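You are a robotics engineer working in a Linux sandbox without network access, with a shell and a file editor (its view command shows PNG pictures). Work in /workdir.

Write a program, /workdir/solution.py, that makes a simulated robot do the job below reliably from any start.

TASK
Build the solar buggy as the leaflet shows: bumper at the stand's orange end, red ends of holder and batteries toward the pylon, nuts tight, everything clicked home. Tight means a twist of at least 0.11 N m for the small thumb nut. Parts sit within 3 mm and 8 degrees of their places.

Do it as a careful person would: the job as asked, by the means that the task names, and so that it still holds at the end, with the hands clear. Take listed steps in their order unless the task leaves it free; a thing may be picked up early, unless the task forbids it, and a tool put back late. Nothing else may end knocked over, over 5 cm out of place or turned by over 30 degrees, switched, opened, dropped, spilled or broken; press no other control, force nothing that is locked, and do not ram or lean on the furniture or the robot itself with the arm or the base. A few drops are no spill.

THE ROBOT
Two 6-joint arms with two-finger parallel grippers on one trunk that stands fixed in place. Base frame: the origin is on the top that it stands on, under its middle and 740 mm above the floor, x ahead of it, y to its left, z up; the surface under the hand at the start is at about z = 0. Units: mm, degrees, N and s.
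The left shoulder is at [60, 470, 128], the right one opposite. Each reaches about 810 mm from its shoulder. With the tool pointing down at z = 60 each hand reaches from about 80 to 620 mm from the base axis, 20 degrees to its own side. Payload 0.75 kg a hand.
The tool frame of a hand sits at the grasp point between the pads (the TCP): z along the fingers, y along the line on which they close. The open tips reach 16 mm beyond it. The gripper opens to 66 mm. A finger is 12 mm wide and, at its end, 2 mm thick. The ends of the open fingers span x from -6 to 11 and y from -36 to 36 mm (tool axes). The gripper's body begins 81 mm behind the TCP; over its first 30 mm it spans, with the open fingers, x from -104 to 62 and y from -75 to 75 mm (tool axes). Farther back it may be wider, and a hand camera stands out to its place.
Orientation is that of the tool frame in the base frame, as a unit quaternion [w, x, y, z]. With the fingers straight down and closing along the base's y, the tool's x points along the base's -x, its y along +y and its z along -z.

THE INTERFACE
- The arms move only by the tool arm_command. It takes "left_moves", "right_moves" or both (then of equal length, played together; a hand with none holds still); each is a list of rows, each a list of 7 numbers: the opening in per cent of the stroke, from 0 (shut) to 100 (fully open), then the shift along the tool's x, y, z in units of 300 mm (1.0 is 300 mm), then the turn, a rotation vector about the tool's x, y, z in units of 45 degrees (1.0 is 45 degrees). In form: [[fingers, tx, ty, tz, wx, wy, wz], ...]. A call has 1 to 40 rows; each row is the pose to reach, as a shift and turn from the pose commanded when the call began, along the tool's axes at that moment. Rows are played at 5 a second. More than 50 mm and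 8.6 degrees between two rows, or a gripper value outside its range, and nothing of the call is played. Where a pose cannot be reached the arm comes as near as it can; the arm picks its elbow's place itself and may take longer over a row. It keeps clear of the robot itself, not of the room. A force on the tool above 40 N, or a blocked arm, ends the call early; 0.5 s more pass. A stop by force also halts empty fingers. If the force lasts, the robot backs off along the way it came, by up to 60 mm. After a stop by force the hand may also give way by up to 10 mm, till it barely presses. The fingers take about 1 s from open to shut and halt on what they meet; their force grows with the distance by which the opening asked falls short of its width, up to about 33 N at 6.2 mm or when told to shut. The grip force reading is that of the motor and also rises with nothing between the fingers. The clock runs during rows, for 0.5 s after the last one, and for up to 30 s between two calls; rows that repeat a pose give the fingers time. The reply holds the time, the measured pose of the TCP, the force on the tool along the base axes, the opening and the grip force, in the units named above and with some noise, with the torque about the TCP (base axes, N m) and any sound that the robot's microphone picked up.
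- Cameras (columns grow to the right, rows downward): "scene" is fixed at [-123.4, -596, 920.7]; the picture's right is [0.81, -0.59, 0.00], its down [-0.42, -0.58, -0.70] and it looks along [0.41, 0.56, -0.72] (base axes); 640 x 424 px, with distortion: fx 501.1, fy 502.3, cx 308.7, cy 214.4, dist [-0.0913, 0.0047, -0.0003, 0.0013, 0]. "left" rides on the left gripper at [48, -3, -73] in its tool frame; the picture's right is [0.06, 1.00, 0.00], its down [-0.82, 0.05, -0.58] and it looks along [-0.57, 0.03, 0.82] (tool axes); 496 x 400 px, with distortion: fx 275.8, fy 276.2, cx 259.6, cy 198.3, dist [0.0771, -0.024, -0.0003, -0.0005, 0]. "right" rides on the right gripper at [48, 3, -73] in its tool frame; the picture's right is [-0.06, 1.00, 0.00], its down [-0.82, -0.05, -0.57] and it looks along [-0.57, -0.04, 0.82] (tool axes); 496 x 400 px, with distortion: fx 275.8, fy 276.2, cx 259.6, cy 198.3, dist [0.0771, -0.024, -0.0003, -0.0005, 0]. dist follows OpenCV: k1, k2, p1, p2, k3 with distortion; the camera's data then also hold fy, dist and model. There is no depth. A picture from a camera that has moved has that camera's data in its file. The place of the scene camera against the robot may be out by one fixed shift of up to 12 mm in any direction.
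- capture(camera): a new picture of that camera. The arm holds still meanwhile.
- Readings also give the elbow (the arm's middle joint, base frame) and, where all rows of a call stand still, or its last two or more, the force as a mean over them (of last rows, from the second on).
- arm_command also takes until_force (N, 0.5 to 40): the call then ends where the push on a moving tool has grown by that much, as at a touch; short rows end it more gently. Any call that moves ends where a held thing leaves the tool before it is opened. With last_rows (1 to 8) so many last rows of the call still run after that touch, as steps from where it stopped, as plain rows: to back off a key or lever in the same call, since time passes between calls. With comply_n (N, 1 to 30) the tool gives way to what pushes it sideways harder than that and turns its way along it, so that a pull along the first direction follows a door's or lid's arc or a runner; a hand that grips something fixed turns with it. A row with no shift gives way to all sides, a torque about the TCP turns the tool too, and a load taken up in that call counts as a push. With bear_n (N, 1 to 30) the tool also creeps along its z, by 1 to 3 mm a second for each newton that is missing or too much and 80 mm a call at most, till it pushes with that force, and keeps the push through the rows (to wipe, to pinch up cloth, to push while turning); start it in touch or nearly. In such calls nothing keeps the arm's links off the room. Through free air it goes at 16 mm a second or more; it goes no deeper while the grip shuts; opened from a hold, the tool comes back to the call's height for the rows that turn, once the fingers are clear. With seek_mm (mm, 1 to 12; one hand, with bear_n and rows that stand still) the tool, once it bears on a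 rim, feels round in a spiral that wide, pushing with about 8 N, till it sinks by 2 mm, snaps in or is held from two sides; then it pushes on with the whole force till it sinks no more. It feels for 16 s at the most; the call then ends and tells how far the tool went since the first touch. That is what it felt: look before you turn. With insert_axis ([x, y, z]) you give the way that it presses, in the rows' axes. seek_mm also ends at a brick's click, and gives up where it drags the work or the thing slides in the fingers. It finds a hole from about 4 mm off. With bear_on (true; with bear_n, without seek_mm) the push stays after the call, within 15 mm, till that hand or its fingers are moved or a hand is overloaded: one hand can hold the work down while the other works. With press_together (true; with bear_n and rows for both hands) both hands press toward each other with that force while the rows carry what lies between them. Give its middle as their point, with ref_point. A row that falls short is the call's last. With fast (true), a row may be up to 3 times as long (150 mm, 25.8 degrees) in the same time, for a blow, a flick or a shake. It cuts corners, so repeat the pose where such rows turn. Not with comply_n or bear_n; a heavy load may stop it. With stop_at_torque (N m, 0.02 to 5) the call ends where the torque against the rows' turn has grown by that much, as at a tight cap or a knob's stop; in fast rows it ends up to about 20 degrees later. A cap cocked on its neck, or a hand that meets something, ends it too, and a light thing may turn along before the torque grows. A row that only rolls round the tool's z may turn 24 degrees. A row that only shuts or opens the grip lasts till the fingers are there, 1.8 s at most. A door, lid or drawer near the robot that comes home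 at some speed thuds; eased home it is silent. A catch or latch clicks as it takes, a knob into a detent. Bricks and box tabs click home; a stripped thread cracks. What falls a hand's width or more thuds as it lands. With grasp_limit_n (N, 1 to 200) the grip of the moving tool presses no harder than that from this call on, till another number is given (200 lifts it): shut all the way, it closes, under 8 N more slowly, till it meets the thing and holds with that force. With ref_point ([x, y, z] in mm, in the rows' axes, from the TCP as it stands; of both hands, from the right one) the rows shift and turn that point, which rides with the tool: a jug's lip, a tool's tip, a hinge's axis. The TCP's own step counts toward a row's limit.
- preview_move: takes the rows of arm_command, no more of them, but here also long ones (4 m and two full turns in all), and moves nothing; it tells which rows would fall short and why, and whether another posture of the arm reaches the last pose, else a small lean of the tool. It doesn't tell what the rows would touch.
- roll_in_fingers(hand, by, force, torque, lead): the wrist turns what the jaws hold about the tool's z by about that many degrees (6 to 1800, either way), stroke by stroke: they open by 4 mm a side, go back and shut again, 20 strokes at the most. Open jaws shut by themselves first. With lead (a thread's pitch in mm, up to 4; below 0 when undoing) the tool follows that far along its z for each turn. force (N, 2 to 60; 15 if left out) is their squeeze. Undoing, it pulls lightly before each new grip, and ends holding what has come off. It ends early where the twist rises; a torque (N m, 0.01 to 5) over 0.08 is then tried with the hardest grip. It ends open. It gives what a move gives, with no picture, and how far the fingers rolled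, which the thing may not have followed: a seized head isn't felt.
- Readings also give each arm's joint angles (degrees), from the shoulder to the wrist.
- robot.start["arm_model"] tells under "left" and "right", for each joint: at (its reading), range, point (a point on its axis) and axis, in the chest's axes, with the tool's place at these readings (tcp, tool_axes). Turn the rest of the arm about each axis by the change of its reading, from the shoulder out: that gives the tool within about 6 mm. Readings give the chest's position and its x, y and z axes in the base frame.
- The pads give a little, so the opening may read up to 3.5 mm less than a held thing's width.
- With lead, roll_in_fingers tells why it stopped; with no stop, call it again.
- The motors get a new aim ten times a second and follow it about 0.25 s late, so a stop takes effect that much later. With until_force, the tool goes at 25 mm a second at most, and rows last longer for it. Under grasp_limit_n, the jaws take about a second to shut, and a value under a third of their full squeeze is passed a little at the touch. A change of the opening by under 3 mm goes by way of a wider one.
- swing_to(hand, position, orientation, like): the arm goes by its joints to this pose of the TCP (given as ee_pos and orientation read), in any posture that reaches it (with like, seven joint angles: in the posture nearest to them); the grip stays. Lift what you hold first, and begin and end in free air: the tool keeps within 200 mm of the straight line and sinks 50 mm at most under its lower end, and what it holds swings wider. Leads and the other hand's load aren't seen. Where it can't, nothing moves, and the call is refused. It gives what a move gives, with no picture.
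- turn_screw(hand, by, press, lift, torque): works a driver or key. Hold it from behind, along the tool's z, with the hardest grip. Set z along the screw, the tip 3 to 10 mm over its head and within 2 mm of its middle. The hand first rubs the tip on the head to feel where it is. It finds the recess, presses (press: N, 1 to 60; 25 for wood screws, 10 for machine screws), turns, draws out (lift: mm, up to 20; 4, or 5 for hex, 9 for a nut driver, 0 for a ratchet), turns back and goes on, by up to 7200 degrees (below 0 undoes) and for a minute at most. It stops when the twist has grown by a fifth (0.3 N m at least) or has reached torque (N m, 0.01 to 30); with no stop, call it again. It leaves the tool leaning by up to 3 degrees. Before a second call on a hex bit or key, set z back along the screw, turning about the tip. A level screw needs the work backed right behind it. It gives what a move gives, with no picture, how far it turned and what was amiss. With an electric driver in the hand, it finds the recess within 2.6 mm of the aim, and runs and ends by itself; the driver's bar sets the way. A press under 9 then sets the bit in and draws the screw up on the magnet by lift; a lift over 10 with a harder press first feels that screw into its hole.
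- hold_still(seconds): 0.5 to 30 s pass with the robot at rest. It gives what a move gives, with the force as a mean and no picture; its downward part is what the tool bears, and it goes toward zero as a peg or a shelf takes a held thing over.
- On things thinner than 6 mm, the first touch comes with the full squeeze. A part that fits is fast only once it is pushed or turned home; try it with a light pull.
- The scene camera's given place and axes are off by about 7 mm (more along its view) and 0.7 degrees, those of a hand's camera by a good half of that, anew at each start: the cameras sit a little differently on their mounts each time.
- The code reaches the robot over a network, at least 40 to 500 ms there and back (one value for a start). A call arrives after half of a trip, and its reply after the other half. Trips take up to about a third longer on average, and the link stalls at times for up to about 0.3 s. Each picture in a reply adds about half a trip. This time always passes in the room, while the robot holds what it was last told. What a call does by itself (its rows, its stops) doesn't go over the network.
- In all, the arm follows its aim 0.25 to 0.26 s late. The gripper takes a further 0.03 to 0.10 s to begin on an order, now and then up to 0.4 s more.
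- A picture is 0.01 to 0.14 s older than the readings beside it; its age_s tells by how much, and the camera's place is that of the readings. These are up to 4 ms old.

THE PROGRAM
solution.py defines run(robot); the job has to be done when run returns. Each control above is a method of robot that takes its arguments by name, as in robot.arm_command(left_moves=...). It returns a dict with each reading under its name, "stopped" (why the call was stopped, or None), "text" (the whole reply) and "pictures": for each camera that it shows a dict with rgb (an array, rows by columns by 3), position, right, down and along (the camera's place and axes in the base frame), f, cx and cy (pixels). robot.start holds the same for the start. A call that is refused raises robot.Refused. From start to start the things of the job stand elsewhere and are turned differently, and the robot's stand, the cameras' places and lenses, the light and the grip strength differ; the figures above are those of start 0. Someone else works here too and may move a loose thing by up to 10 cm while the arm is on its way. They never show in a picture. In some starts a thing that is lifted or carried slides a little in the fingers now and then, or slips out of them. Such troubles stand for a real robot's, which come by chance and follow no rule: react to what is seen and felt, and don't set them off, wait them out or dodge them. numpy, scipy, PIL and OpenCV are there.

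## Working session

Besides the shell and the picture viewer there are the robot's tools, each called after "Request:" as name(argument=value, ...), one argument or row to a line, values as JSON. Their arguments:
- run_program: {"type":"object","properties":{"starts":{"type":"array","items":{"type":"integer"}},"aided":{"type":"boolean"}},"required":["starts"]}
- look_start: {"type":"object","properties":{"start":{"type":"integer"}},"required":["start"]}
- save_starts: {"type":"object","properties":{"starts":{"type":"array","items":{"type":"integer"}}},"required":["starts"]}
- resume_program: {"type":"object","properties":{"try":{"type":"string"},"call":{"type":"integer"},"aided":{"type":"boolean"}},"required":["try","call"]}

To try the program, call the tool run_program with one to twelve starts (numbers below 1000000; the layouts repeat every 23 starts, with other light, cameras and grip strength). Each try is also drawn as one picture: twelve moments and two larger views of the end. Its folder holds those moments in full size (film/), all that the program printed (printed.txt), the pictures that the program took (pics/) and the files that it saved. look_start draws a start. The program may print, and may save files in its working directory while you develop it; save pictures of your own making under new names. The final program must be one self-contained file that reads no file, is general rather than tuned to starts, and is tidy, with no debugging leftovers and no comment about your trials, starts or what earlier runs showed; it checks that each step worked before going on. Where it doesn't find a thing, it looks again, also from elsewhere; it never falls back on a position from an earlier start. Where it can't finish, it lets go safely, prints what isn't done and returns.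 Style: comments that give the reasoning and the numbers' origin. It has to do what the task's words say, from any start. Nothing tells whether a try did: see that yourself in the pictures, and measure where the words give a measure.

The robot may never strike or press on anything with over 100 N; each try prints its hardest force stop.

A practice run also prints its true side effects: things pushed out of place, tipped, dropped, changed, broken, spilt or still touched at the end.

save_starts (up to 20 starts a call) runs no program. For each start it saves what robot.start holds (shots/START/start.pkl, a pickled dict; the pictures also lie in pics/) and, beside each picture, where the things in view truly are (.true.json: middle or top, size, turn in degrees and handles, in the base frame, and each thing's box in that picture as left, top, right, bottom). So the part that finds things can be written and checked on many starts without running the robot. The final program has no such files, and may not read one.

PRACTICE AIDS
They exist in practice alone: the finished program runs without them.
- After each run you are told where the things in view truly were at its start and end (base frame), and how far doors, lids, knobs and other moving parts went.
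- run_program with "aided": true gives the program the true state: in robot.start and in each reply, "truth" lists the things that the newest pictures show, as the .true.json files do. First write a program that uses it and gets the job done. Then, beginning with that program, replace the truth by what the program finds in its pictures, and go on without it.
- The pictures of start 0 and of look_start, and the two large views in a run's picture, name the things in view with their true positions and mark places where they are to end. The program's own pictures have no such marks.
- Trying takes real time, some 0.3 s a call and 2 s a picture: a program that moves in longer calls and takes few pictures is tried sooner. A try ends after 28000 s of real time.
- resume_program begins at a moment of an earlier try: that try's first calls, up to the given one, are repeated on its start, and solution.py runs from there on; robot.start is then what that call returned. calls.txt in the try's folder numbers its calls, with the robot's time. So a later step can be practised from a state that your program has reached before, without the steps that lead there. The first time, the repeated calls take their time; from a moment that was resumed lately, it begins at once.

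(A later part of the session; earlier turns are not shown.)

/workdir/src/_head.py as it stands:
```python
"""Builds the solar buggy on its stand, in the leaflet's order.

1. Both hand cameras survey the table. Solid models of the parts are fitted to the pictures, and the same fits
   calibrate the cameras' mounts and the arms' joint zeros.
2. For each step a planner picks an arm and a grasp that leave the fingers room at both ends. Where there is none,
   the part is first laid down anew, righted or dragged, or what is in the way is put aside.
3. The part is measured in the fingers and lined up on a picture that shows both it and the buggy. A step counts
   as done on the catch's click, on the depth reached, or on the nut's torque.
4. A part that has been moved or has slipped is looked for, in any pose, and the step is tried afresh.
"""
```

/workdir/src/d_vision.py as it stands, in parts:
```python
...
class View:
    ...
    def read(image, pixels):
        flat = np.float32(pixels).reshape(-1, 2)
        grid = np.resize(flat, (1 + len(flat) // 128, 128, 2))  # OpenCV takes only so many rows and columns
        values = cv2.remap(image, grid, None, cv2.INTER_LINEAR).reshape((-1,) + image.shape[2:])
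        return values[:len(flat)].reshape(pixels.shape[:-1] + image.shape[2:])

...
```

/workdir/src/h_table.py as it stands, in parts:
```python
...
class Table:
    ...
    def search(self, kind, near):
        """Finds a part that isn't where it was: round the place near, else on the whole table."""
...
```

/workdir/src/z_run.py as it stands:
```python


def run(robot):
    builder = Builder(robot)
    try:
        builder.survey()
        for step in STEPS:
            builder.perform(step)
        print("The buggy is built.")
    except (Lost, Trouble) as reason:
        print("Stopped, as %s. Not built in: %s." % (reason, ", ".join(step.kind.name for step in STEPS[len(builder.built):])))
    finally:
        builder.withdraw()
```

```bash
cd /workdir/tmp; cat > sm.sh <<'E'
#!/bin/bash
# sm.sh RUN : troubles of each start, repeats folded
for d in /workdir/runs/$1_start${2:-*}; do echo "--- $(basename $d)"; awk '/=====/{k=$4} /TROUBLE|search|FLIP|DONE|Lost|Error|SLID|slid near/{n=$1;$1="";s=$0;gsub(/np.float64|array|stopped in row|; the commanded pose is now the measured one/,"",s);gsub(/ +/," ",s);key=k substr(s,1,18);c[key]++; if(c[key]<=2) print n,k,s}' $d/log.txt | cut -c1-${W:-125}; done
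E
chmod +x sm.sh; ./sm.sh 030
```

```text
--- 030_start10
61 chassis  TROUBLE 9 (left hand): the held thing left the tool [285.73 41.28 69.98]
78 chassis  search chassis 0.59 (([296., 46., 54.]), 0, False)
117 axle  SLID [0.53] 153 [-0.33 -0.44 1.44] [ 0.13 -0.63 0.14]
849 propeller  TROUBLE 7 (left hand): the held thing left the tool [ 135.19 -100.73 45.79]
869 propeller  search propeller 0.85 (([ 133., -119., 6.]), 0, True)
888 propeller  TROUBLE 2 (left hand): the held thing left the tool [274.1 190.42 220.71]
950 propeller  search propeller 0.83 (([459., -51., 6.]), 0, True)
963 propeller  TROUBLE 9 (right hand): the held thing left the tool [ 338.32 -132.3 48.43]
1010 propeller  TROUBLE 4 (left hand): the held thing left the tool [131.65 -97.21 37.45]
1041 propeller  TROUBLE 5 (left hand): the held thing left the tool [ 131.23 -105.79 40.89]
1090 propeller  TROUBLE the propeller isn't where it was [294.22 193.57 95.58]
1107 propeller  TROUBLE the propeller can't be gripped as it seems to lie [282.02 91.13 163.27]
raise propeller  Lost("the %s couldn't be fitted" % step.kind.name)
<run_path>.Lost: propeller  the propeller couldn't be fitted
--- 030_start11
63 chassis  SLID [0.73] 1197 [-0.23 -0.02 1.37] [ 0.37 -2.35 0.03]
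119 axle  TROUBLE the axle isn't where it was [200.43 286.76 91.9 ]
136 axle  search axle 0.74 (([204., 376., 22.]), 0, True)
171 keeper  SLID [0.88] 76 [ 0.12 -0.05 1.44] [-0.05 1.03 -0.71]
740 pylon  TROUBLE the pylon isn't where it was [192.89 39.41 124.65]
758 pylon  search pylon 0.77 (([260., -70., 13.]), 84, True)
785 pylon  search pylon 0.71 (([260., -70., 13.]), 84, True)
813 pylon  search pylon 0.70 (([260., -67., 13.]), 84, True)
raise pylon  Lost("there is no way to bring the %s to its place" % step.kind.name)
<run_path>.Lost: pylon  there is no way to bring the pylon to its place
--- 030_start14
834 propeller  TROUBLE the buggy can't be made out [298.69 191.44 93.05]
834 propeller  DONE t 1813 real 1559 MB 326
--- 030_start25
50   FLIP holder (1, 0, 0) ((21.78942971115957), ([138., 140., 25.]))
87   search holder 0.72 (([131., 137., 9.]), 0, True)
87   FLIP holder (0, 0, 1) False
87   FLIP nut (1, 0, 0) ((28.699399440327838), ([ 144., -157., 10.]))
122   search nut 0.72 (([ 151., -160., 10.]), 90, True)
122   FLIP pylon (1, 0, 0) ((25.703342170485765), ([ 313., -291., 10.]))
125   FLIP TROUBLE the pylon isn't where it was
142   search pylon 0.62 (([335., -71., 33.]), 0, True)
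142   FLIP clip (1, 0, 0) ((30.87804151874698), ([ 345., -332., 6.]))
178   search clip 0.79 (([ 348., -341., 6.]), 90, True)
285 axle  TROUBLE 9 (left hand): the held thing left the tool [221.35 184.77 48.83]
302 axle  search axle 0.66 (([156., 238., 22.]), 0, True)
360 keeper  TROUBLE there is no clear way for the left arm [563.92 252.68 40.28]
361 keeper  TROUBLE there is no clear way for the left arm [562.32 252.06 52.96]
387 keeper  search keeper 0.90 (([270., 239., 5.]), 0, True)
971 motor  TROUBLE the motor isn't where it was [ 380.63 -187.7 43.11]
988 motor  search motor 0.60 (([ 380., -182., 8.]), 0, True)
992 motor  TROUBLE the motor isn't where it was [ 380.85 -188.04 45.6 ]
1009 motor  search motor 0.60 (([ 380., -182., 8.]), 0, True)
1090 clip  TROUBLE the buggy can't be made out [286.45 53.08 142.48]
1166 propeller  TROUBLE 5 (left hand): the held thing left the tool [134.73 -97.99 40.35]
1186 propeller  search propeller 0.84 (([ 132., -109., 6.]), 0, True)
1216 propeller  DONE t 3262 real 2409 MB 328
--- 030_start28
50   FLIP keeper (1, 0, 0) ((33.504081359309495), ([ 128., -144., 12.]))
89   search keeper 0.82 (([ 134., -142., 12.]), 90, True)
89   FLIP keeper (0, 0, 1) ((22.12832815415566), ([ 430., -358., 15.]))
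122   search keeper 0.89 (([ 430., -360., 5.]), 180, True)
122   FLIP bumper (1, 0, 0) ((18.973186238904468), ([350., 326., 6.]))
156   search bumper 0.95 (([351., 316., 7.]), 90, True)
156   FLIP switch (0, 1, 0) ((18.011362153670508), ([ 217., -144., 9.]))
190   search switch 0.70 (([ 204., -134., 11.]), 90, True)
339 keeper  search keeper 0.80 (([ 429., -358., 12.]), 90, True)
370 keeper  SLID [0.87] 73 [0.11 0.01 6.82] [-0.53 -2.98 -0.16]
412 bumper  search bumper 0.97 (([166., 98., 7.]), 0, True)
479 switch  search switch 0.70 (([ 414., -362., 9.]), 0, True)
516 holder  SLID [0.77] 177 [0.01 0.02 0.14] [-0.05 3. 0.01]
958 motor  TROUBLE a pose is beyond the right arm's reach [ 386.46 -271.32 37.27]
1107 propeller  DONE t 2346 real 1928 MB 327
--- 030_start35
50   FLIP switch (1, 0, 0) ((29.243586123033825), ([102., -56., 6.]))
88   search switch 0.76 (([109., -60., 6.]), 90, True)
88   FLIP switch (0, 0, 1) False
88   FLIP holder (1, 0, 0) ((22.362176148797452), ([183., -24., 25.]))
93   FLIP TROUBLE the holder isn't where it was
110   search holder 0.69 (([473., 166., 9.]), 0, True)
110   FLIP spacer (1, 0, 0) ((31.221188555540152), ([214., 151., 7.]))
146   search spacer 0.84 (([232., 159., 7.]), 90, True)
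146   FLIP nut (1, 0, 0) ((28.058146596666532), ([ 217., -100., 10.]))
182   search nut 0.78 (([209., -95., 10.]), 90, True)
182   FLIP nut (0, 0, 1) ((17.808977794759556), ([ 207., -118., 16.]))
215   search nut 0.74 (([ 216., -119., 7.]), 180, True)
230 chassis  TROUBLE 10 (right hand): the held thing left the tool [337.89 -12.35 71.7 ]
248 chassis  search chassis 0.73 (([361., -8., 52.]), 11, False)
457 switch  TROUBLE the switch isn't where it was [151.03 -84.22 58.9 ]
476 switch  search switch 0.83 (([ 105., -138., 6.]), 90, True)
902 nut  search nut 0.72 (([152., -80., 10.]), 90, True)
935 nut  search nut 0.96 (([ 160., -120., 7.]), 0, True)
1102 pylon  SLID [0.39 0.38 0.34 0.41 0.24 0.23] 138 [-0.25 -0.25 2.37] [0.69 4.05 0.14]
1205 propeller  TROUBLE 5 (right hand): the held thing left the tool [ 467.3 -302.62 46.9 ]
1222 propeller  search propeller 0.86 (([ 472., -310., 6.]), 0, True)
1252 propeller  TROUBLE 5 (left hand): the held thing left the tool [172.63 -16.74 39.75]
1270 propeller  search propeller 0.85 (([168., -25., 6.]), 0, True)
1283 propeller  TROUBLE 7 (left hand): the held thing left the tool [156.81 67.91 53.8 ]
1316 propeller  TROUBLE 22 (left hand): the held thing left the tool [332.98 135.17 98.48]
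1333 propeller  TROUBLE the propeller can't be gripped as it seems to lie [224.51 117.31 107.27]
1350 propeller  TROUBLE the propeller can't be gripped as it seems to lie [224.01 117.32 109.12]
raise propeller  Lost("the %s couldn't be fitted" % step.kind.name)
<run_path>.Lost: propeller  the propeller couldn't be fitted
--- 030_start4
262 bumper  TROUBLE the bumper isn't where it was [145.51 35.74 72.07]
282 bumper  search bumper 0.97 (([86., 95., 7.]), 0, True)
364 holder  search holder 0.75 (([650., 228., 9.]), 0, True)
380 holder  TROUBLE there is no clear way for the left arm [627.55 227.36 44.02]
897 pylon  TROUBLE the pylon isn't where it was [134.16 -34.1 115.76]
915 pylon  search pylon 0.50 (([155., -87., 33.]), 0, True)
919 pylon  TROUBLE the pylon isn't where it was [158.5 -88.63 88.22]
936 pylon  search pylon 0.63 (([155., -87., 33.]), 0, True)
955 pylon  search pylon 0.64 (([155., -87., 34.]), 0, True)
974 pylon  search pylon 0.62 (([155., -87., 34.]), 0, True)
995 pylon  search pylon 0.63 (([155., -87., 34.]), 0, True)
1014 pylon  search pylon 0.64 (([155., -87., 33.]), 0, True)
raise pylon  Lost("the %s couldn't be fitted" % step.kind.name)
<run_path>.Lost: pylon  the pylon couldn't be fitted
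--- 030_start42
50   FLIP clip (1, 0, 0) ((30.885371497663947), ([ 298., -185., 6.]))
83   search clip 0.87 (([ 289., -178., 6.]), 90, True)
83   FLIP clip (0, 0, 1) ((20.532763781218357), ([ 314., -182., 19.]))
117   search clip 0.82 (([ 304., -175., 9.]), 180, True)
117   FLIP pylon (0, 1, 0) ((18.984908951539836), ([105., -65., 10.]))
156   search pylon 0.74 (([126., -78., 13.]), 88, True)
156   FLIP panel (0, 0, -1) ((12.469068223954617), ([ 270., -360., 0.]))
171   FLIP TROUBLE 9 (right hand): the held thing left the tool
188   search panel 0.67 (([ 465., -274., 13.]), 12, False)
188   FLIP propeller None ((13.00418005970685), ([110., 100., 0.]))
223   search propeller 0.87 (([139., 276., 6.]), 0, True)
223   FLIP propeller None ((12.724234359014172), ([110., 180., 0.]))
257   search propeller 0.73 (([176., 110., 9.]), 170, False)
374 keeper  slid near the seat
382 keeper  slid near the seat
384 keeper  SLID [0.83] 73 [ 0.12 -0.06 1.71] [-0.3 0.24 -0.31]
465 switch  slid near the seat
1084 clip  search clip 0.86 (([ 196., -104., 6.]), 90, True)
1141 propeller  TROUBLE the propeller can't be gripped as it seems to lie [341.71 109.38 158.05]
1158 propeller  search propeller 0.75 (([176., 139., 7.]), 180, False)
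1158 propeller  TROUBLE the propeller can't be gripped as it seems to lie [146.35 104.86 101.62]
1176 propeller  search propeller 0.76 (([176., 139., 7.]), 180, False)
raise propeller  Lost("the %s couldn't be fitted" % step.kind.name)
<run_path>.Lost: propeller  the propeller couldn't be fitted
```

```bash
cd /workdir/tmp; python3 - <<'E'
import glob,re
for d in sorted(glob.glob('../runs/0[23][0-9]_start*')):
    try: L=open(d+'/log.txt').read().splitlines()
    except: continue
    cur=None;out=[];other=0;carries=0;slid=0
    for l in L:
        w=l.split()
        if len(w)<2: continue
        if w[1]=='plan' or w[1]=='FLIP' and w[2]!='TROUBLE': cur=w[2]
        if cur=='propeller':
            if w[1]=='at': z=re.findall(r'-?\d+\.\d*',l)[-1];out.append(f'|z{float(z):.1f}')
            if w[1]=='shut': out.append(f'g{float(w[2]):.1f}')
            if w[1]=='!' and 'left the tool' in l: out.append('DROP'+re.search(r'row (\d+)',l).group(1))
            if w[1]=='SLID': out.append('slid')
        else:
            if w[1]=='shut':carries+=1
            if w[1]=='!' and 'left the tool' in l: other+=1
            if w[1]=='SLID': slid+=1
    if out: print(d[8:],f'{other}+{slid}/{carries}',' '.join(out))
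E
grep -h -A12 "left the tool" ../runs/030_start10/raw.txt | head -0; awk '/^#/{n=substr($1,2)+0} n>=1004&&n<=1010' ../runs/030_start10/raw.txt | grep -E "^#|left_ee_pos|left_finger|left_grip|time_s" | paste - - - - - | cut -c1-230; awk '$1>=880 && $1<=890' ../runs/030_start10/log.txt | cut -c1-150
```

```text
020_start3 0+4/5 |z1.2 g19.9 |z0.4 g19.9 DROP5 |z0.4 g19.9 DROP5
025_start3 0+0/1 |z0.8 g19.9 DROP4
028_start9 0+0/5 |z1.4 g19.8 |z0.7 g19.8
029_start1 0+0/21 |z1.5 g19.7 |z0.8 g19.7
029_start13 0+0/20 |z1.5 g19.8 |z1.0 g19.8 DROP4 |z0.9 g19.8
029_start17 0+7/23 |z1.5 g19.8 |z1.0 g19.8
029_start7 0+0/20 |z1.6 g19.8 |z0.5 g19.8
030_start10 1+1/21 |z1.2 g19.8 |z0.1 g19.8 DROP7 |z0.5 g19.8 DROP2 |z1.4 g19.8 DROP9 |z1.2 g19.8 |z-0.5 g19.5 DROP4 |z0.6 g19.8 DROP5 |z0.7 g19.8
030_start14 0+0/20 |z1.2 g20.0 |z0.4 g19.6
030_start25 1+0/28 |z1.1 g19.6 |z-0.2 g20.0 DROP5 |z0.2 g19.6
030_start28 0+2/29 |z0.8 g19.9 |z0.2 g19.9
030_start35 1+1/30 |z1.5 g19.8 DROP5 |z1.0 g19.8 |z0.2 g19.8 DROP5 |z0.7 g19.8 DROP7 |z0.8 g19.8 DROP22
030_start42 1+1/28 |z1.2 g19.7 |z1.4 g19.7
#1004 arm_command {} [('left_moves', 11, [50.0, 0.001, 0.001, 0.02, -0.001, 0.0, -0.005])]	time_s: 2119.8	left_ee_pos: [129.9, -98.2, 42.3]	left_finger_gap: 32.5	left_grip_force: 0.2
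#1005 arm_command {} [('left_moves', 11, [50.0, 0.002, 0.006, 0.002, -0.007, -0.005, 0.003])]	time_s: 2122.6	left_ee_pos: [127.3, -97.0, 38.3]	left_finger_gap: 32.5	left_grip_force: 0.2
#1006 arm_command {} [('left_moves', 11, [50.0, 0.002, -0.003, -0.008, 0.003, 0.004, 0.0])]	time_s: 2125.4	left_ee_pos: [128.5, -97.8, 41.3]	left_finger_gap: 32.5	left_grip_force: 0.1
#1007 arm_command {} [('left_moves', 8, [50.0, -0.0, 0.001, 0.052, -0.001, 0.002, -0.001])]	time_s: 2127.6	left_ee_pos: [126.4, -99.2, 27.0]	left_finger_gap: 32.5	left_grip_force: 0.2
#1008 arm_command {} [('left_moves', 6, [50.0, 0.01, -0.007, -0.003, 0.011, 0.011, 0.002])]	time_s: 2129.4	left_ee_pos: [125.7, -100.4, 26.8]	left_finger_gap: 32.5	left_grip_force: 0.0
#1009 arm_command {'grasp_limit_n': 200} [('left_moves', 3, [0.0, 0.0, 0.0, 0.0, 0.0, 0.0, 0.0])]	time_s: 2130.8	left_ee_pos: [125.3, -101.3, 27.8]	left_finger_gap: 19.5	left_grip_force: 32.7
#1010 arm_command {} [('left_moves', 7, [0.0, 0.039, -0.007, -0.159, 0.028, 0.034, 0.006])]	time_s: 2132.1	left_ee_pos: [125.0, -102.1, 39.5]	left_finger_gap: 0.0	left_grip_force: 26.1
882 at grasp [ 1.36 -1.29  0.5 ]
883 shut 19.80 21 [ 1.35 -0.71 -0.4 ]
885 in hand [0.69 0.69 0.7  0.62 0.71] 220 [-0.14 -0.1  -0.53] [-0.49  0.98 -5.36]
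885 travel 3 -0.10
888    ! thud stopped in row 2 (left hand): the held thing left the tool; the commanded pose is now the measured one
888 TROUBLE stopped in row 2 (left hand): the held thing left the tool; the commanded pose is now the measured one [274.1  190.42 220.71]
889 travel 1 -0.10
```

```bash
cd /workdir; ls; wc -l src/*.py; cat build.py; ls tmp | head -100; ls runs | tail -20
```

```text
build.py
exp
pics
runs
shots
solution.py
src
start0
tmp
    10 src/_head.py
    96 src/a_geometry.py
   143 src/b_solids.py
   190 src/c_parts.py
   309 src/d_vision.py
   262 src/e_arm.py
   389 src/f_world.py
   153 src/f_zstray.py
   391 src/g_plan.py
   192 src/h_table.py
   458 src/i_build.py
    13 src/z_run.py
  2606 total
"""build.py                       -> final solution (dev lines stripped)
build.py exp/x.py [last] [run state]  -> dev solution, optionally resuming from runs/<run>/state_<state>.pkl"""
import glob,sys,re,pickle,zlib,base64
src=''.join(open(f).read() for f in sorted(glob.glob('src/[a-y]_*.py')))
if len(sys.argv)==1:
    src=open('src/_head.py').read()+src+open('src/z_run.py').read()
    src=''.join(l for l in src.splitlines(True) if not l.rstrip().endswith('# dev'))
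else:
    state=None
    if len(sys.argv)>3:
        raw=open(sorted(glob.glob(f'runs/{sys.argv[3]}*'))[0]+f'/state_{sys.argv[4]}.pkl','rb').read();state=base64.b64encode(zlib.compress(raw));print('resume call',pickle.loads(raw)['n'])
    src+=f'\nSTATE={state!r}\nLAST={int(sys.argv[2]) if len(sys.argv)>2 else 99}\n'+open('exp/dev.py').read()+open(sys.argv[1]).read()
open('solution.py','w').write(src);compile(src,'s','exec')
T_axle.pkl
T_battery.pkl
T_buggy.pkl
T_clip.pkl
T_holder.pkl
T_motor.pkl
T_nut.pkl
T_panel.pkl
T_pylon.pkl
T_spacer.pkl
T_switch.pkl
b1.py
b2.py
ba0.pkl
ba6.pkl
c1.py
c2.py
cal.pkl
cam.py
cams.pkl
carve.py
chart.pkl
chart_old.pkl
core.py
data.py
dry.py
e1.py
e2.py
e3.py
e4.py
e5.py
ed.py
ev.py
fake.py
fing.py
fing2.py
inh.py
k1.py
k2.py
kin.py
l1.py
l2.py
lg.sh
m.png
m1.png
m2.png
m2.py
m3.py
map.py
mont.py
mounts.pkl
obs.pkl
par.pkl
par2.pkl
plot.py
prop.npy
propT.pkl
s1.py
s2.py
s3.py
s4.py
s5.py
s6.py
s7.py
sh2.py
shapes.py
show.py
sm.sh
src_w6
v1.py
v2.py
v3.py
v4.py
v5.py
w1.py
w2.py
w3.py
w4.py
w5.py
w6.py
x1.py
x2.py
x3.log
x3.py
x4.py
x5.py
x6.log
x6.py
x7.py
x8.py
y1.py
y2.py
y3.py
y4.py
y5.py
y6.py
y7.py
y8.py
z1.py
z2.py
029_start1
029_start10
029_start11
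029_start13
029_start14
029_start17
029_start25
029_start28
029_start35
029_start4
029_start42
029_start7
030_start10
030_start11
030_start14
030_start25
030_start28
030_start35
030_start4
030_start42
```

```bash
cd /workdir; cat src/_head.py src/c_parts.py src/z_run.py
```

```text
"""Builds the solar buggy on its stand, in the leaflet's order.

1. Both hand cameras survey the table. Solid models of the parts are fitted to the pictures, and the same fits
   calibrate the cameras' mounts and the arms' joint zeros.
2. For each step a planner picks an arm and a grasp that leave the fingers room at both ends. Where there is none,
   the part is first laid down anew, righted or dragged, or what is in the way is put aside.
3. The part is measured in the fingers and lined up on a picture that shows both it and the buggy. A step counts
   as done on the catch's click, on the depth reached, or on the nut's torque.
4. A part that has been moved or has slipped is looked for, in any pose, and the step is tried afresh.
"""


# --------------------------------------------------------------------- parts
# Sizes in mm, measured from close pictures of the kit. Each part's origin is the
# middle of its underside, with x toward the bumper once it is built in.

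# A finger is a wedge: rows of (z, x from, x to, thickness) in the tool frame.
FINGER = [(16, -1.4, 8.6, 2), (-20, -14.4, 16, 17.5), (-48, -25.3, 30.7, 23), (-66, -30.3, 34.7, 24)]


class Rest:
    """A way to be on the table. From one that isn't stable, the part falls over until it is tilted by falls_to."""

    def __init__(self, t, falls_to=None):
        self.pose, self.stable = t, falls_to is None
        self.tilt = angle_between(t[:3, 2], UP) if self.stable else falls_to


class Kind:
    """colours: the paints that tell it apart, the plainest first. symmetry: the least turn about its z that leaves it
    the same (0: any). raised: how high it is laid out. rolls: the axis of a part that may lie rolled by any angle.
    reversible: it is the same upside down."""

    def __init__(self, name, pieces, colours, symmetry, count=1, raised=0.0, rolls=None, reversible=False):
        self.name, self.solid, self.colours, self.count = name, Solid(pieces), colours.split(), count
        self.pieces, self.symmetry, self.reversible = pieces, symmetry, reversible
        self.rests = [Rest(np.eye(4))]
        self.laid_out = Rest(shift(z=raised)) if raised else self.rests[0]
        self.twins = [spin("z", angle) for angle in range(0, 360, symmetry or 360)]
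        self.axis = "z" if symmetry == 0 else rolls

    def set_down(self, down):
        """The pose in which it touches the table with this direction of its own downward."""
        tipped = tipping(down, -UP)
        x, y, _ = apply(tipped, self.solid.middle)
        return shift(-x, -y, -apply(tipped, self.solid.corners)[:, 2].min()) @ tipped

    def may_lie(self, downs, tips_about=(0, 90)):
        """Adds a stable rest on the hull's largest face toward each direction, and the unstable rests that lead out of
        these: leaning, about level axes at the given headings, 10 degrees or more past the point of balance."""
        hull = ConvexHull(self.solid.corners)
        corners = hull.points[hull.simplices]
        areas = np.linalg.norm(np.cross(corners[:, 1] - corners[:, 0], corners[:, 2] - corners[:, 0]), axis=1)
        for down in downs:
            self.rests.append(Rest(self.set_down(hull.equations[np.argmax(areas * (hull.equations[:, :3] @ down > 0.95)), :3])))
        volumes = self.solid.halves.prod(1)
        mass_centre = volumes @ self.solid.frames[:, :3, 3] / volumes.sum()
        for yaw in tips_about:
            circle = np.array([(spin("z", yaw) @ spin("x", angle))[:3, :3] @ -UP for angle in range(360)])
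            height = (circle @ (hull.points - mass_centre).T).max(1)

            def settled(angle):
                lower = min((angle + step for step in (0, -1, 1)), key=lambda a: height[a % 360])
                return angle % 360 if lower == angle else settled(lower)
            for angle in range(0, 360, 10):
                end = settled(angle - 10)
                if end == settled(angle + 10) and angle_between(circle[angle], circle[end]) > 8 and circle[end, 2] < 0.5:
                    self.rests.append(Rest(self.set_down(circle[angle]), angle_between(circle[end], -UP)))

    def right_way_up(self, t):
        middle = self.solid.middle * [0, 0, 1]
        return t @ pose(middle) @ spin("x", 180) @ pose(-middle) if self.reversible and t[2, 2] < 0 else t

    def rolled(self, degrees):
        """A turn about the axis of a round part."""
        through = self.solid.middle * [0, 0, 1]
        return pose(through) @ spin(self.axis, degrees) @ pose(-through)

    def nearest_twin(self, t, reference):
        """Of the poses that look like t, the one nearest the reference."""
        options = [t @ twin for twin in self.twins]
        if self.axis:
            i, j = np.roll([1, 2, 0], -"xyz".index(self.axis))[:2]
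            offs = [option[:3, :3].T @ reference[:3, :3] for option in options]
            options = [option @ self.rolled(math.atan2(r[j, i] - r[i, j], r[i, i] + r[j, j]) / DEG)
                       for option, r in zip(options, offs)]
        return max(options, key=lambda option: (option[:3, :3] * reference[:3, :3]).sum())


def pocket(x, half_x, half_y, top):
    """Its rim is bevelled inside, which leads a part in from about 1.5 mm off."""
    walls = [piece for thick, z in ((2.1, top - 1.4), (0.9, top))
             for piece in mirrored(box((half_x - thick, half_x), half_y, (DECK, z), "teal"), "x")
             + mirrored(box(half_x - thick, (half_y - thick, half_y), (DECK, z), "teal"), "y")]
    return moved(walls, shift(x))


DECK, BLOCK_TOP, POST_TOP, STAND_TOP = 3.9, 17.9, 55.0, 20.0
FRONT_AXLE, REAR_AXLE, BUMPER_PEGS, SWITCH_POCKET, PYLON_POCKET, BAY, POST = 85.5, -96.5, 107.4, 60.2, -68.6, -2.6, 42.0

AXLE_BLOCKS = (mirrored(box((3.2, 11.9), (20, 28), (DECK, BLOCK_TOP), "teal") + box((0, 3.2), (20, 28), (DECK, 9), "teal"), "xy")
               + rod("z", (8, 24), (BLOCK_TOP, 23.4), 1.8, "teal") + rod("z", (-8, -24), (BLOCK_TOP, 23.4), 1.8, "teal"))
CHASSIS = Kind("chassis", (
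    box(116, 29, (0, DECK), "teal") + box((100.1, 114.4), 28.1, (DECK, DECK + 0.04), "orange")
    + mirrored(rod("z", (BUMPER_PEGS, 16), (DECK, 13.2), 2.3, "teal") + box((BAY - 33.7, BAY + 33.7), (26.3, 29), (DECK, 11.7), "teal")
               + box((-56, 51.8), (8.8, 11.3), (DECK, DECK + 0.04), "orange"), "y")
    + moved(AXLE_BLOCKS, shift(FRONT_AXLE)) + moved(AXLE_BLOCKS, shift(REAR_AXLE))
    + pocket(SWITCH_POCKET, 8.5, 13.7, 9.3) + pocket(PYLON_POCKET, 12.6, 14.8, 11.7)
    + moved(mirrored(rod("z", (20, 0), (DECK, 11.3), 2.3, "teal") + rod("z", (POST, 0), (DECK, 42), 2.5, "teal")
                     + rod("z", (POST, 0), (42, POST_TOP), 2.5, "steel"), "x"), shift(BAY))), "teal orange", 360)


def stand_end(sign, paint):
    return (box((sign * 117.4, sign * 119.5), 32.5, (STAND_TOP, 25.8), paint)
            + mirrored(box((sign * 60, sign * 117.4), (30.5, 32.5), (STAND_TOP, 25.8), paint), "y")
            + box((sign * 119.5, sign * 132.4), 7.8, (0, 2), "steel"))


STAND = Kind("stand", box((-119.5, 90.4), 32.5, (0, STAND_TOP), "wood") + box((90.4, 119.5), 32.5, (0, STAND_TOP), "orange")
             + stand_end(1, "orange") + stand_end(-1, "grey"), "wood orange", 360)
WHEEL = 21.6
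AXLE = Kind("axle", moved(rod("y", (0, 0), 17.9, 6, "yellow") + rod("y", (0, 0), 35.9, 1.5, "steel") + mirrored(
    rod("y", (0, 0), (35.9, 45.4), WHEEL, "black") + rod("y", (0, 0), (35.85, 45.45), 15, "yellow"), "y"),
    shift(z=WHEEL)), "yellow black", 180, count=2, rolls="y")
KEEPER = Kind("keeper", box(12, 28, (0, 10), "blue") + bore(8, 24, 10, 2.1) + bore(-8, -24, 10, 2.1), "blue", 180, count=2)
BUMPER = Kind("bumper", box(7, 28, (0, 14), "orange") + mirrored(bore(0, 16, 14, 2.6), "y"), "orange", 180, reversible=True)
SWITCH = Kind("switch", box(5.9, 10.9, (0, 14.9), "black") + box(4, 7, (14.9, 17.7), "red"), "red black", 180)
HOLDER = Kind("holder", (
    box(29.4, 25, (0, 2.2), "black") + mirrored(box((13.2, 29.4), 7.5, (2.2, 9.1), "black") + bore(20, 0, 9.1, 2.9), "x")
    + mirrored(box((13.1, 29.4), (23, 25), (2.2, 9.1), "black") + box((26, 29.4), (7.5, 23), (2.2, 9.1), "black"), "xy")
    + mirrored(box((26, 29.4), (7.5, 22.6), (9.1, 17.7), "black") + box((-29.4, -26), (7.5, 22.6), (9.1, 17.7), "red")
               + box((-22.2, -13.8), (13.9, 16.3), (2.2, 2.24), "white") + box((-19.2, -16.8), (10.9, 19.3), (2.2, 2.24), "white"), "y")),
    "black red", 360)
BATTERY = Kind("battery", (
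    rod("x", (0, 7), (-15.1, 25.2), 7, "green") + rod("x", (0, 7), (-23.7, -15.1), 7, "red") + rod("x", (0, 7), (-24.1, -23.7), 6.7, "green")
    + rod("x", (0, 7), (25.2, 25.24), 6.8, "steel") + rod("x", (0, 7), (-24.14, -24.1), 4.3, "steel")
    + rod("x", (0, 7), (-25.1, -24.1), 2.5, "steel")), "green red", 360, count=2, rolls="x")
SPACER = Kind("spacer", rod("z", (0, 0), (0, 36), 7, "pink") + bore(0, 0, 36, 2.9), "pink", 0, count=2, reversible=True)
PANEL = Kind("panel", (
    box(52, 27.9, (0, 3.5), "black") + mirrored(bore(POST, 0, 3.5, 3), "x") + box(33.6, 25.2, (3.5, 3.65), "cell")
    + mirrored(box((7.7, 9.3), (1, 24), (3.65, 3.7), "white") + box((24.8, 26.4), (1, 24), (3.65, 3.7), "white"), "xy")),
    "cell", 180, raised=12.0)
NUT = Kind("nut", rod("z", (0, 0), (0, 3.2), 4.5, "orange") + rod("z", (0, 0), (3.2, 13.1), 10.3, "orange") + bore(0, 0, 13.1, 2.8),
           "orange", 0, count=2)
PYLON = Kind("pylon", (
    box(9.9, 11.9, (0, 9.6), "white") + box(6.6, 7.7, (9.6, 57.7), "white") + box(15.8, 14, (57.7, 60.3), "white")
    + mirrored(box((6.5, 15.8), (10.7, 14), (60.3, 65.5), "white") + box((13.1, 15.8), (5.7, 10.7), (60.3, 67), "white"), "xy")),
    "white", 180)


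def motor_body(span, paint):
    return box(span, 6.6, (0, 15), paint) + mirrored(rod("x", (2.4, 7.5), span, 7.5, paint), "y")


MOTOR = Kind("motor", (
    motor_body((-12.4, 7.6), "slate") + motor_body((7.6, 12.4), "black") + box((12.4, 14.8), 4.3, (2.7, 12.3), "black")
    + rod("x", (0, 7.5), (-14.3, -12.4), 3, "slate") + rod("x", (0, 7.5), (-17, -14.3), 3, "brass")
    + rod("x", (0, 7.5), (-23.9, -17), 0.95, "white") + mirrored(box((-5, 1.7), (1.7, 4.1), (15, 15.04), "hole"), "y")),
    "slate black", 360, reversible=True)
CLIP = Kind("clip", box(5.9, 13.5, (15.5, 18.4), "yellow") + mirrored(box(5.9, (10.5, 13.5), (0, 15.5), "yellow"), "y"), "yellow", 180)


def petal(rim, middle):
    """A twisted blade: narrow strips along its rim, and a disc that fills it."""
    pieces = moved(rod("z", (0, 0), 0.5, 11, "purple"), pose(middle, turn([0.22, 0.1, 0])))
    for a, b in zip(np.array(rim), np.array(rim[1:])):
        along, normal = unit(b - a), unit(np.cross(b - a, middle - a))
        pieces += box((0, np.linalg.norm(b - a)), (0, 6.5), 0.5, "purple", pose(a, np.c_[along, np.cross(normal, along), normal]))
    return pieces


PETAL = petal([(9.7, 2, 5.5), (32.8, 5.3, 1.2), (34.1, 9.8, 2), (31.7, 20, 4.7), (27, 28.5, 6.7), (20.3, 34.3, 7.9),
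               (13.6, 35.9, 8.2), (8.4, 32.6, 8.3), (4.7, 25.4, 8.4), (1.6, 10.4, 7.8)], np.array([17.5, 18, 6.2]))
PROPELLER = Kind("propeller", rod("z", (0, 0), (0, 9), 10.5, "purple") + rod("z", (0, 0), (9, 12), 6.5, "purple")
                 + [piece for k in range(4) for piece in moved(PETAL, spin("z", 90 * k))], "purple", 90)

PANEL_REST = Kind("rest", box(42, 20, (-12, 0), "wood"), "wood", 180)  # it lies hidden under the panel

ON_END, ON_SIDE, UPSIDE_DOWN = [(1, 0, 0), (-1, 0, 0)], [(0, 1, 0), (0, -1, 0)], [(0, 0, 1)]
HUB_PINCH = 28  # the heading at which the propeller's blades leave most of the hub's wall free
KEEPER.may_lie(ON_END + UPSIDE_DOWN)
BUMPER.may_lie(ON_END, [90])
SWITCH.may_lie(ON_END + ON_SIDE + UPSIDE_DOWN)
HOLDER.may_lie(ON_END + ON_SIDE + UPSIDE_DOWN)
SPACER.may_lie(ON_END[:1], [])
NUT.may_lie(ON_END[:1] + UPSIDE_DOWN, [90])
PYLON.may_lie(ON_END + ON_SIDE, [])
CLIP.may_lie(ON_END + ON_SIDE + UPSIDE_DOWN)
PROPELLER.may_lie([], [HUB_PINCH, HUB_PINCH + 90])

# Large and plain ones first: what they cover can't be mistaken for a later one.
PARTS = [CHASSIS, AXLE, PANEL, PROPELLER, KEEPER, HOLDER, BATTERY, BUMPER, SPACER, NUT, CLIP, SWITCH, PYLON, MOTOR]
LEAFLET_LEAN = 63.0


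def leaflet(width):
    """The leaning sheet, its foot plate and room for a prop between them, from the middle of its front edge."""
    lean = spin("y", -LEAFLET_LEAN)
    return Kind("leaflet", box((0, 330), width / 2, (-8, 0), "print", lean) + box((0, 190), width / 2, (0, 3), "print")
                + box((0, 330), width / 2 - 70, (-130, -8), "print", lean), "paper", 360)


def run(robot):
    builder = Builder(robot)
    try:
        builder.survey()
        for step in STEPS:
            builder.perform(step)
        print("The buggy is built.")
    except (Lost, Trouble) as reason:
        print("Stopped, as %s. Not built in: %s." % (reason, ", ".join(step.kind.name for step in STEPS[len(builder.built):])))
    finally:
        builder.withdraw()
```

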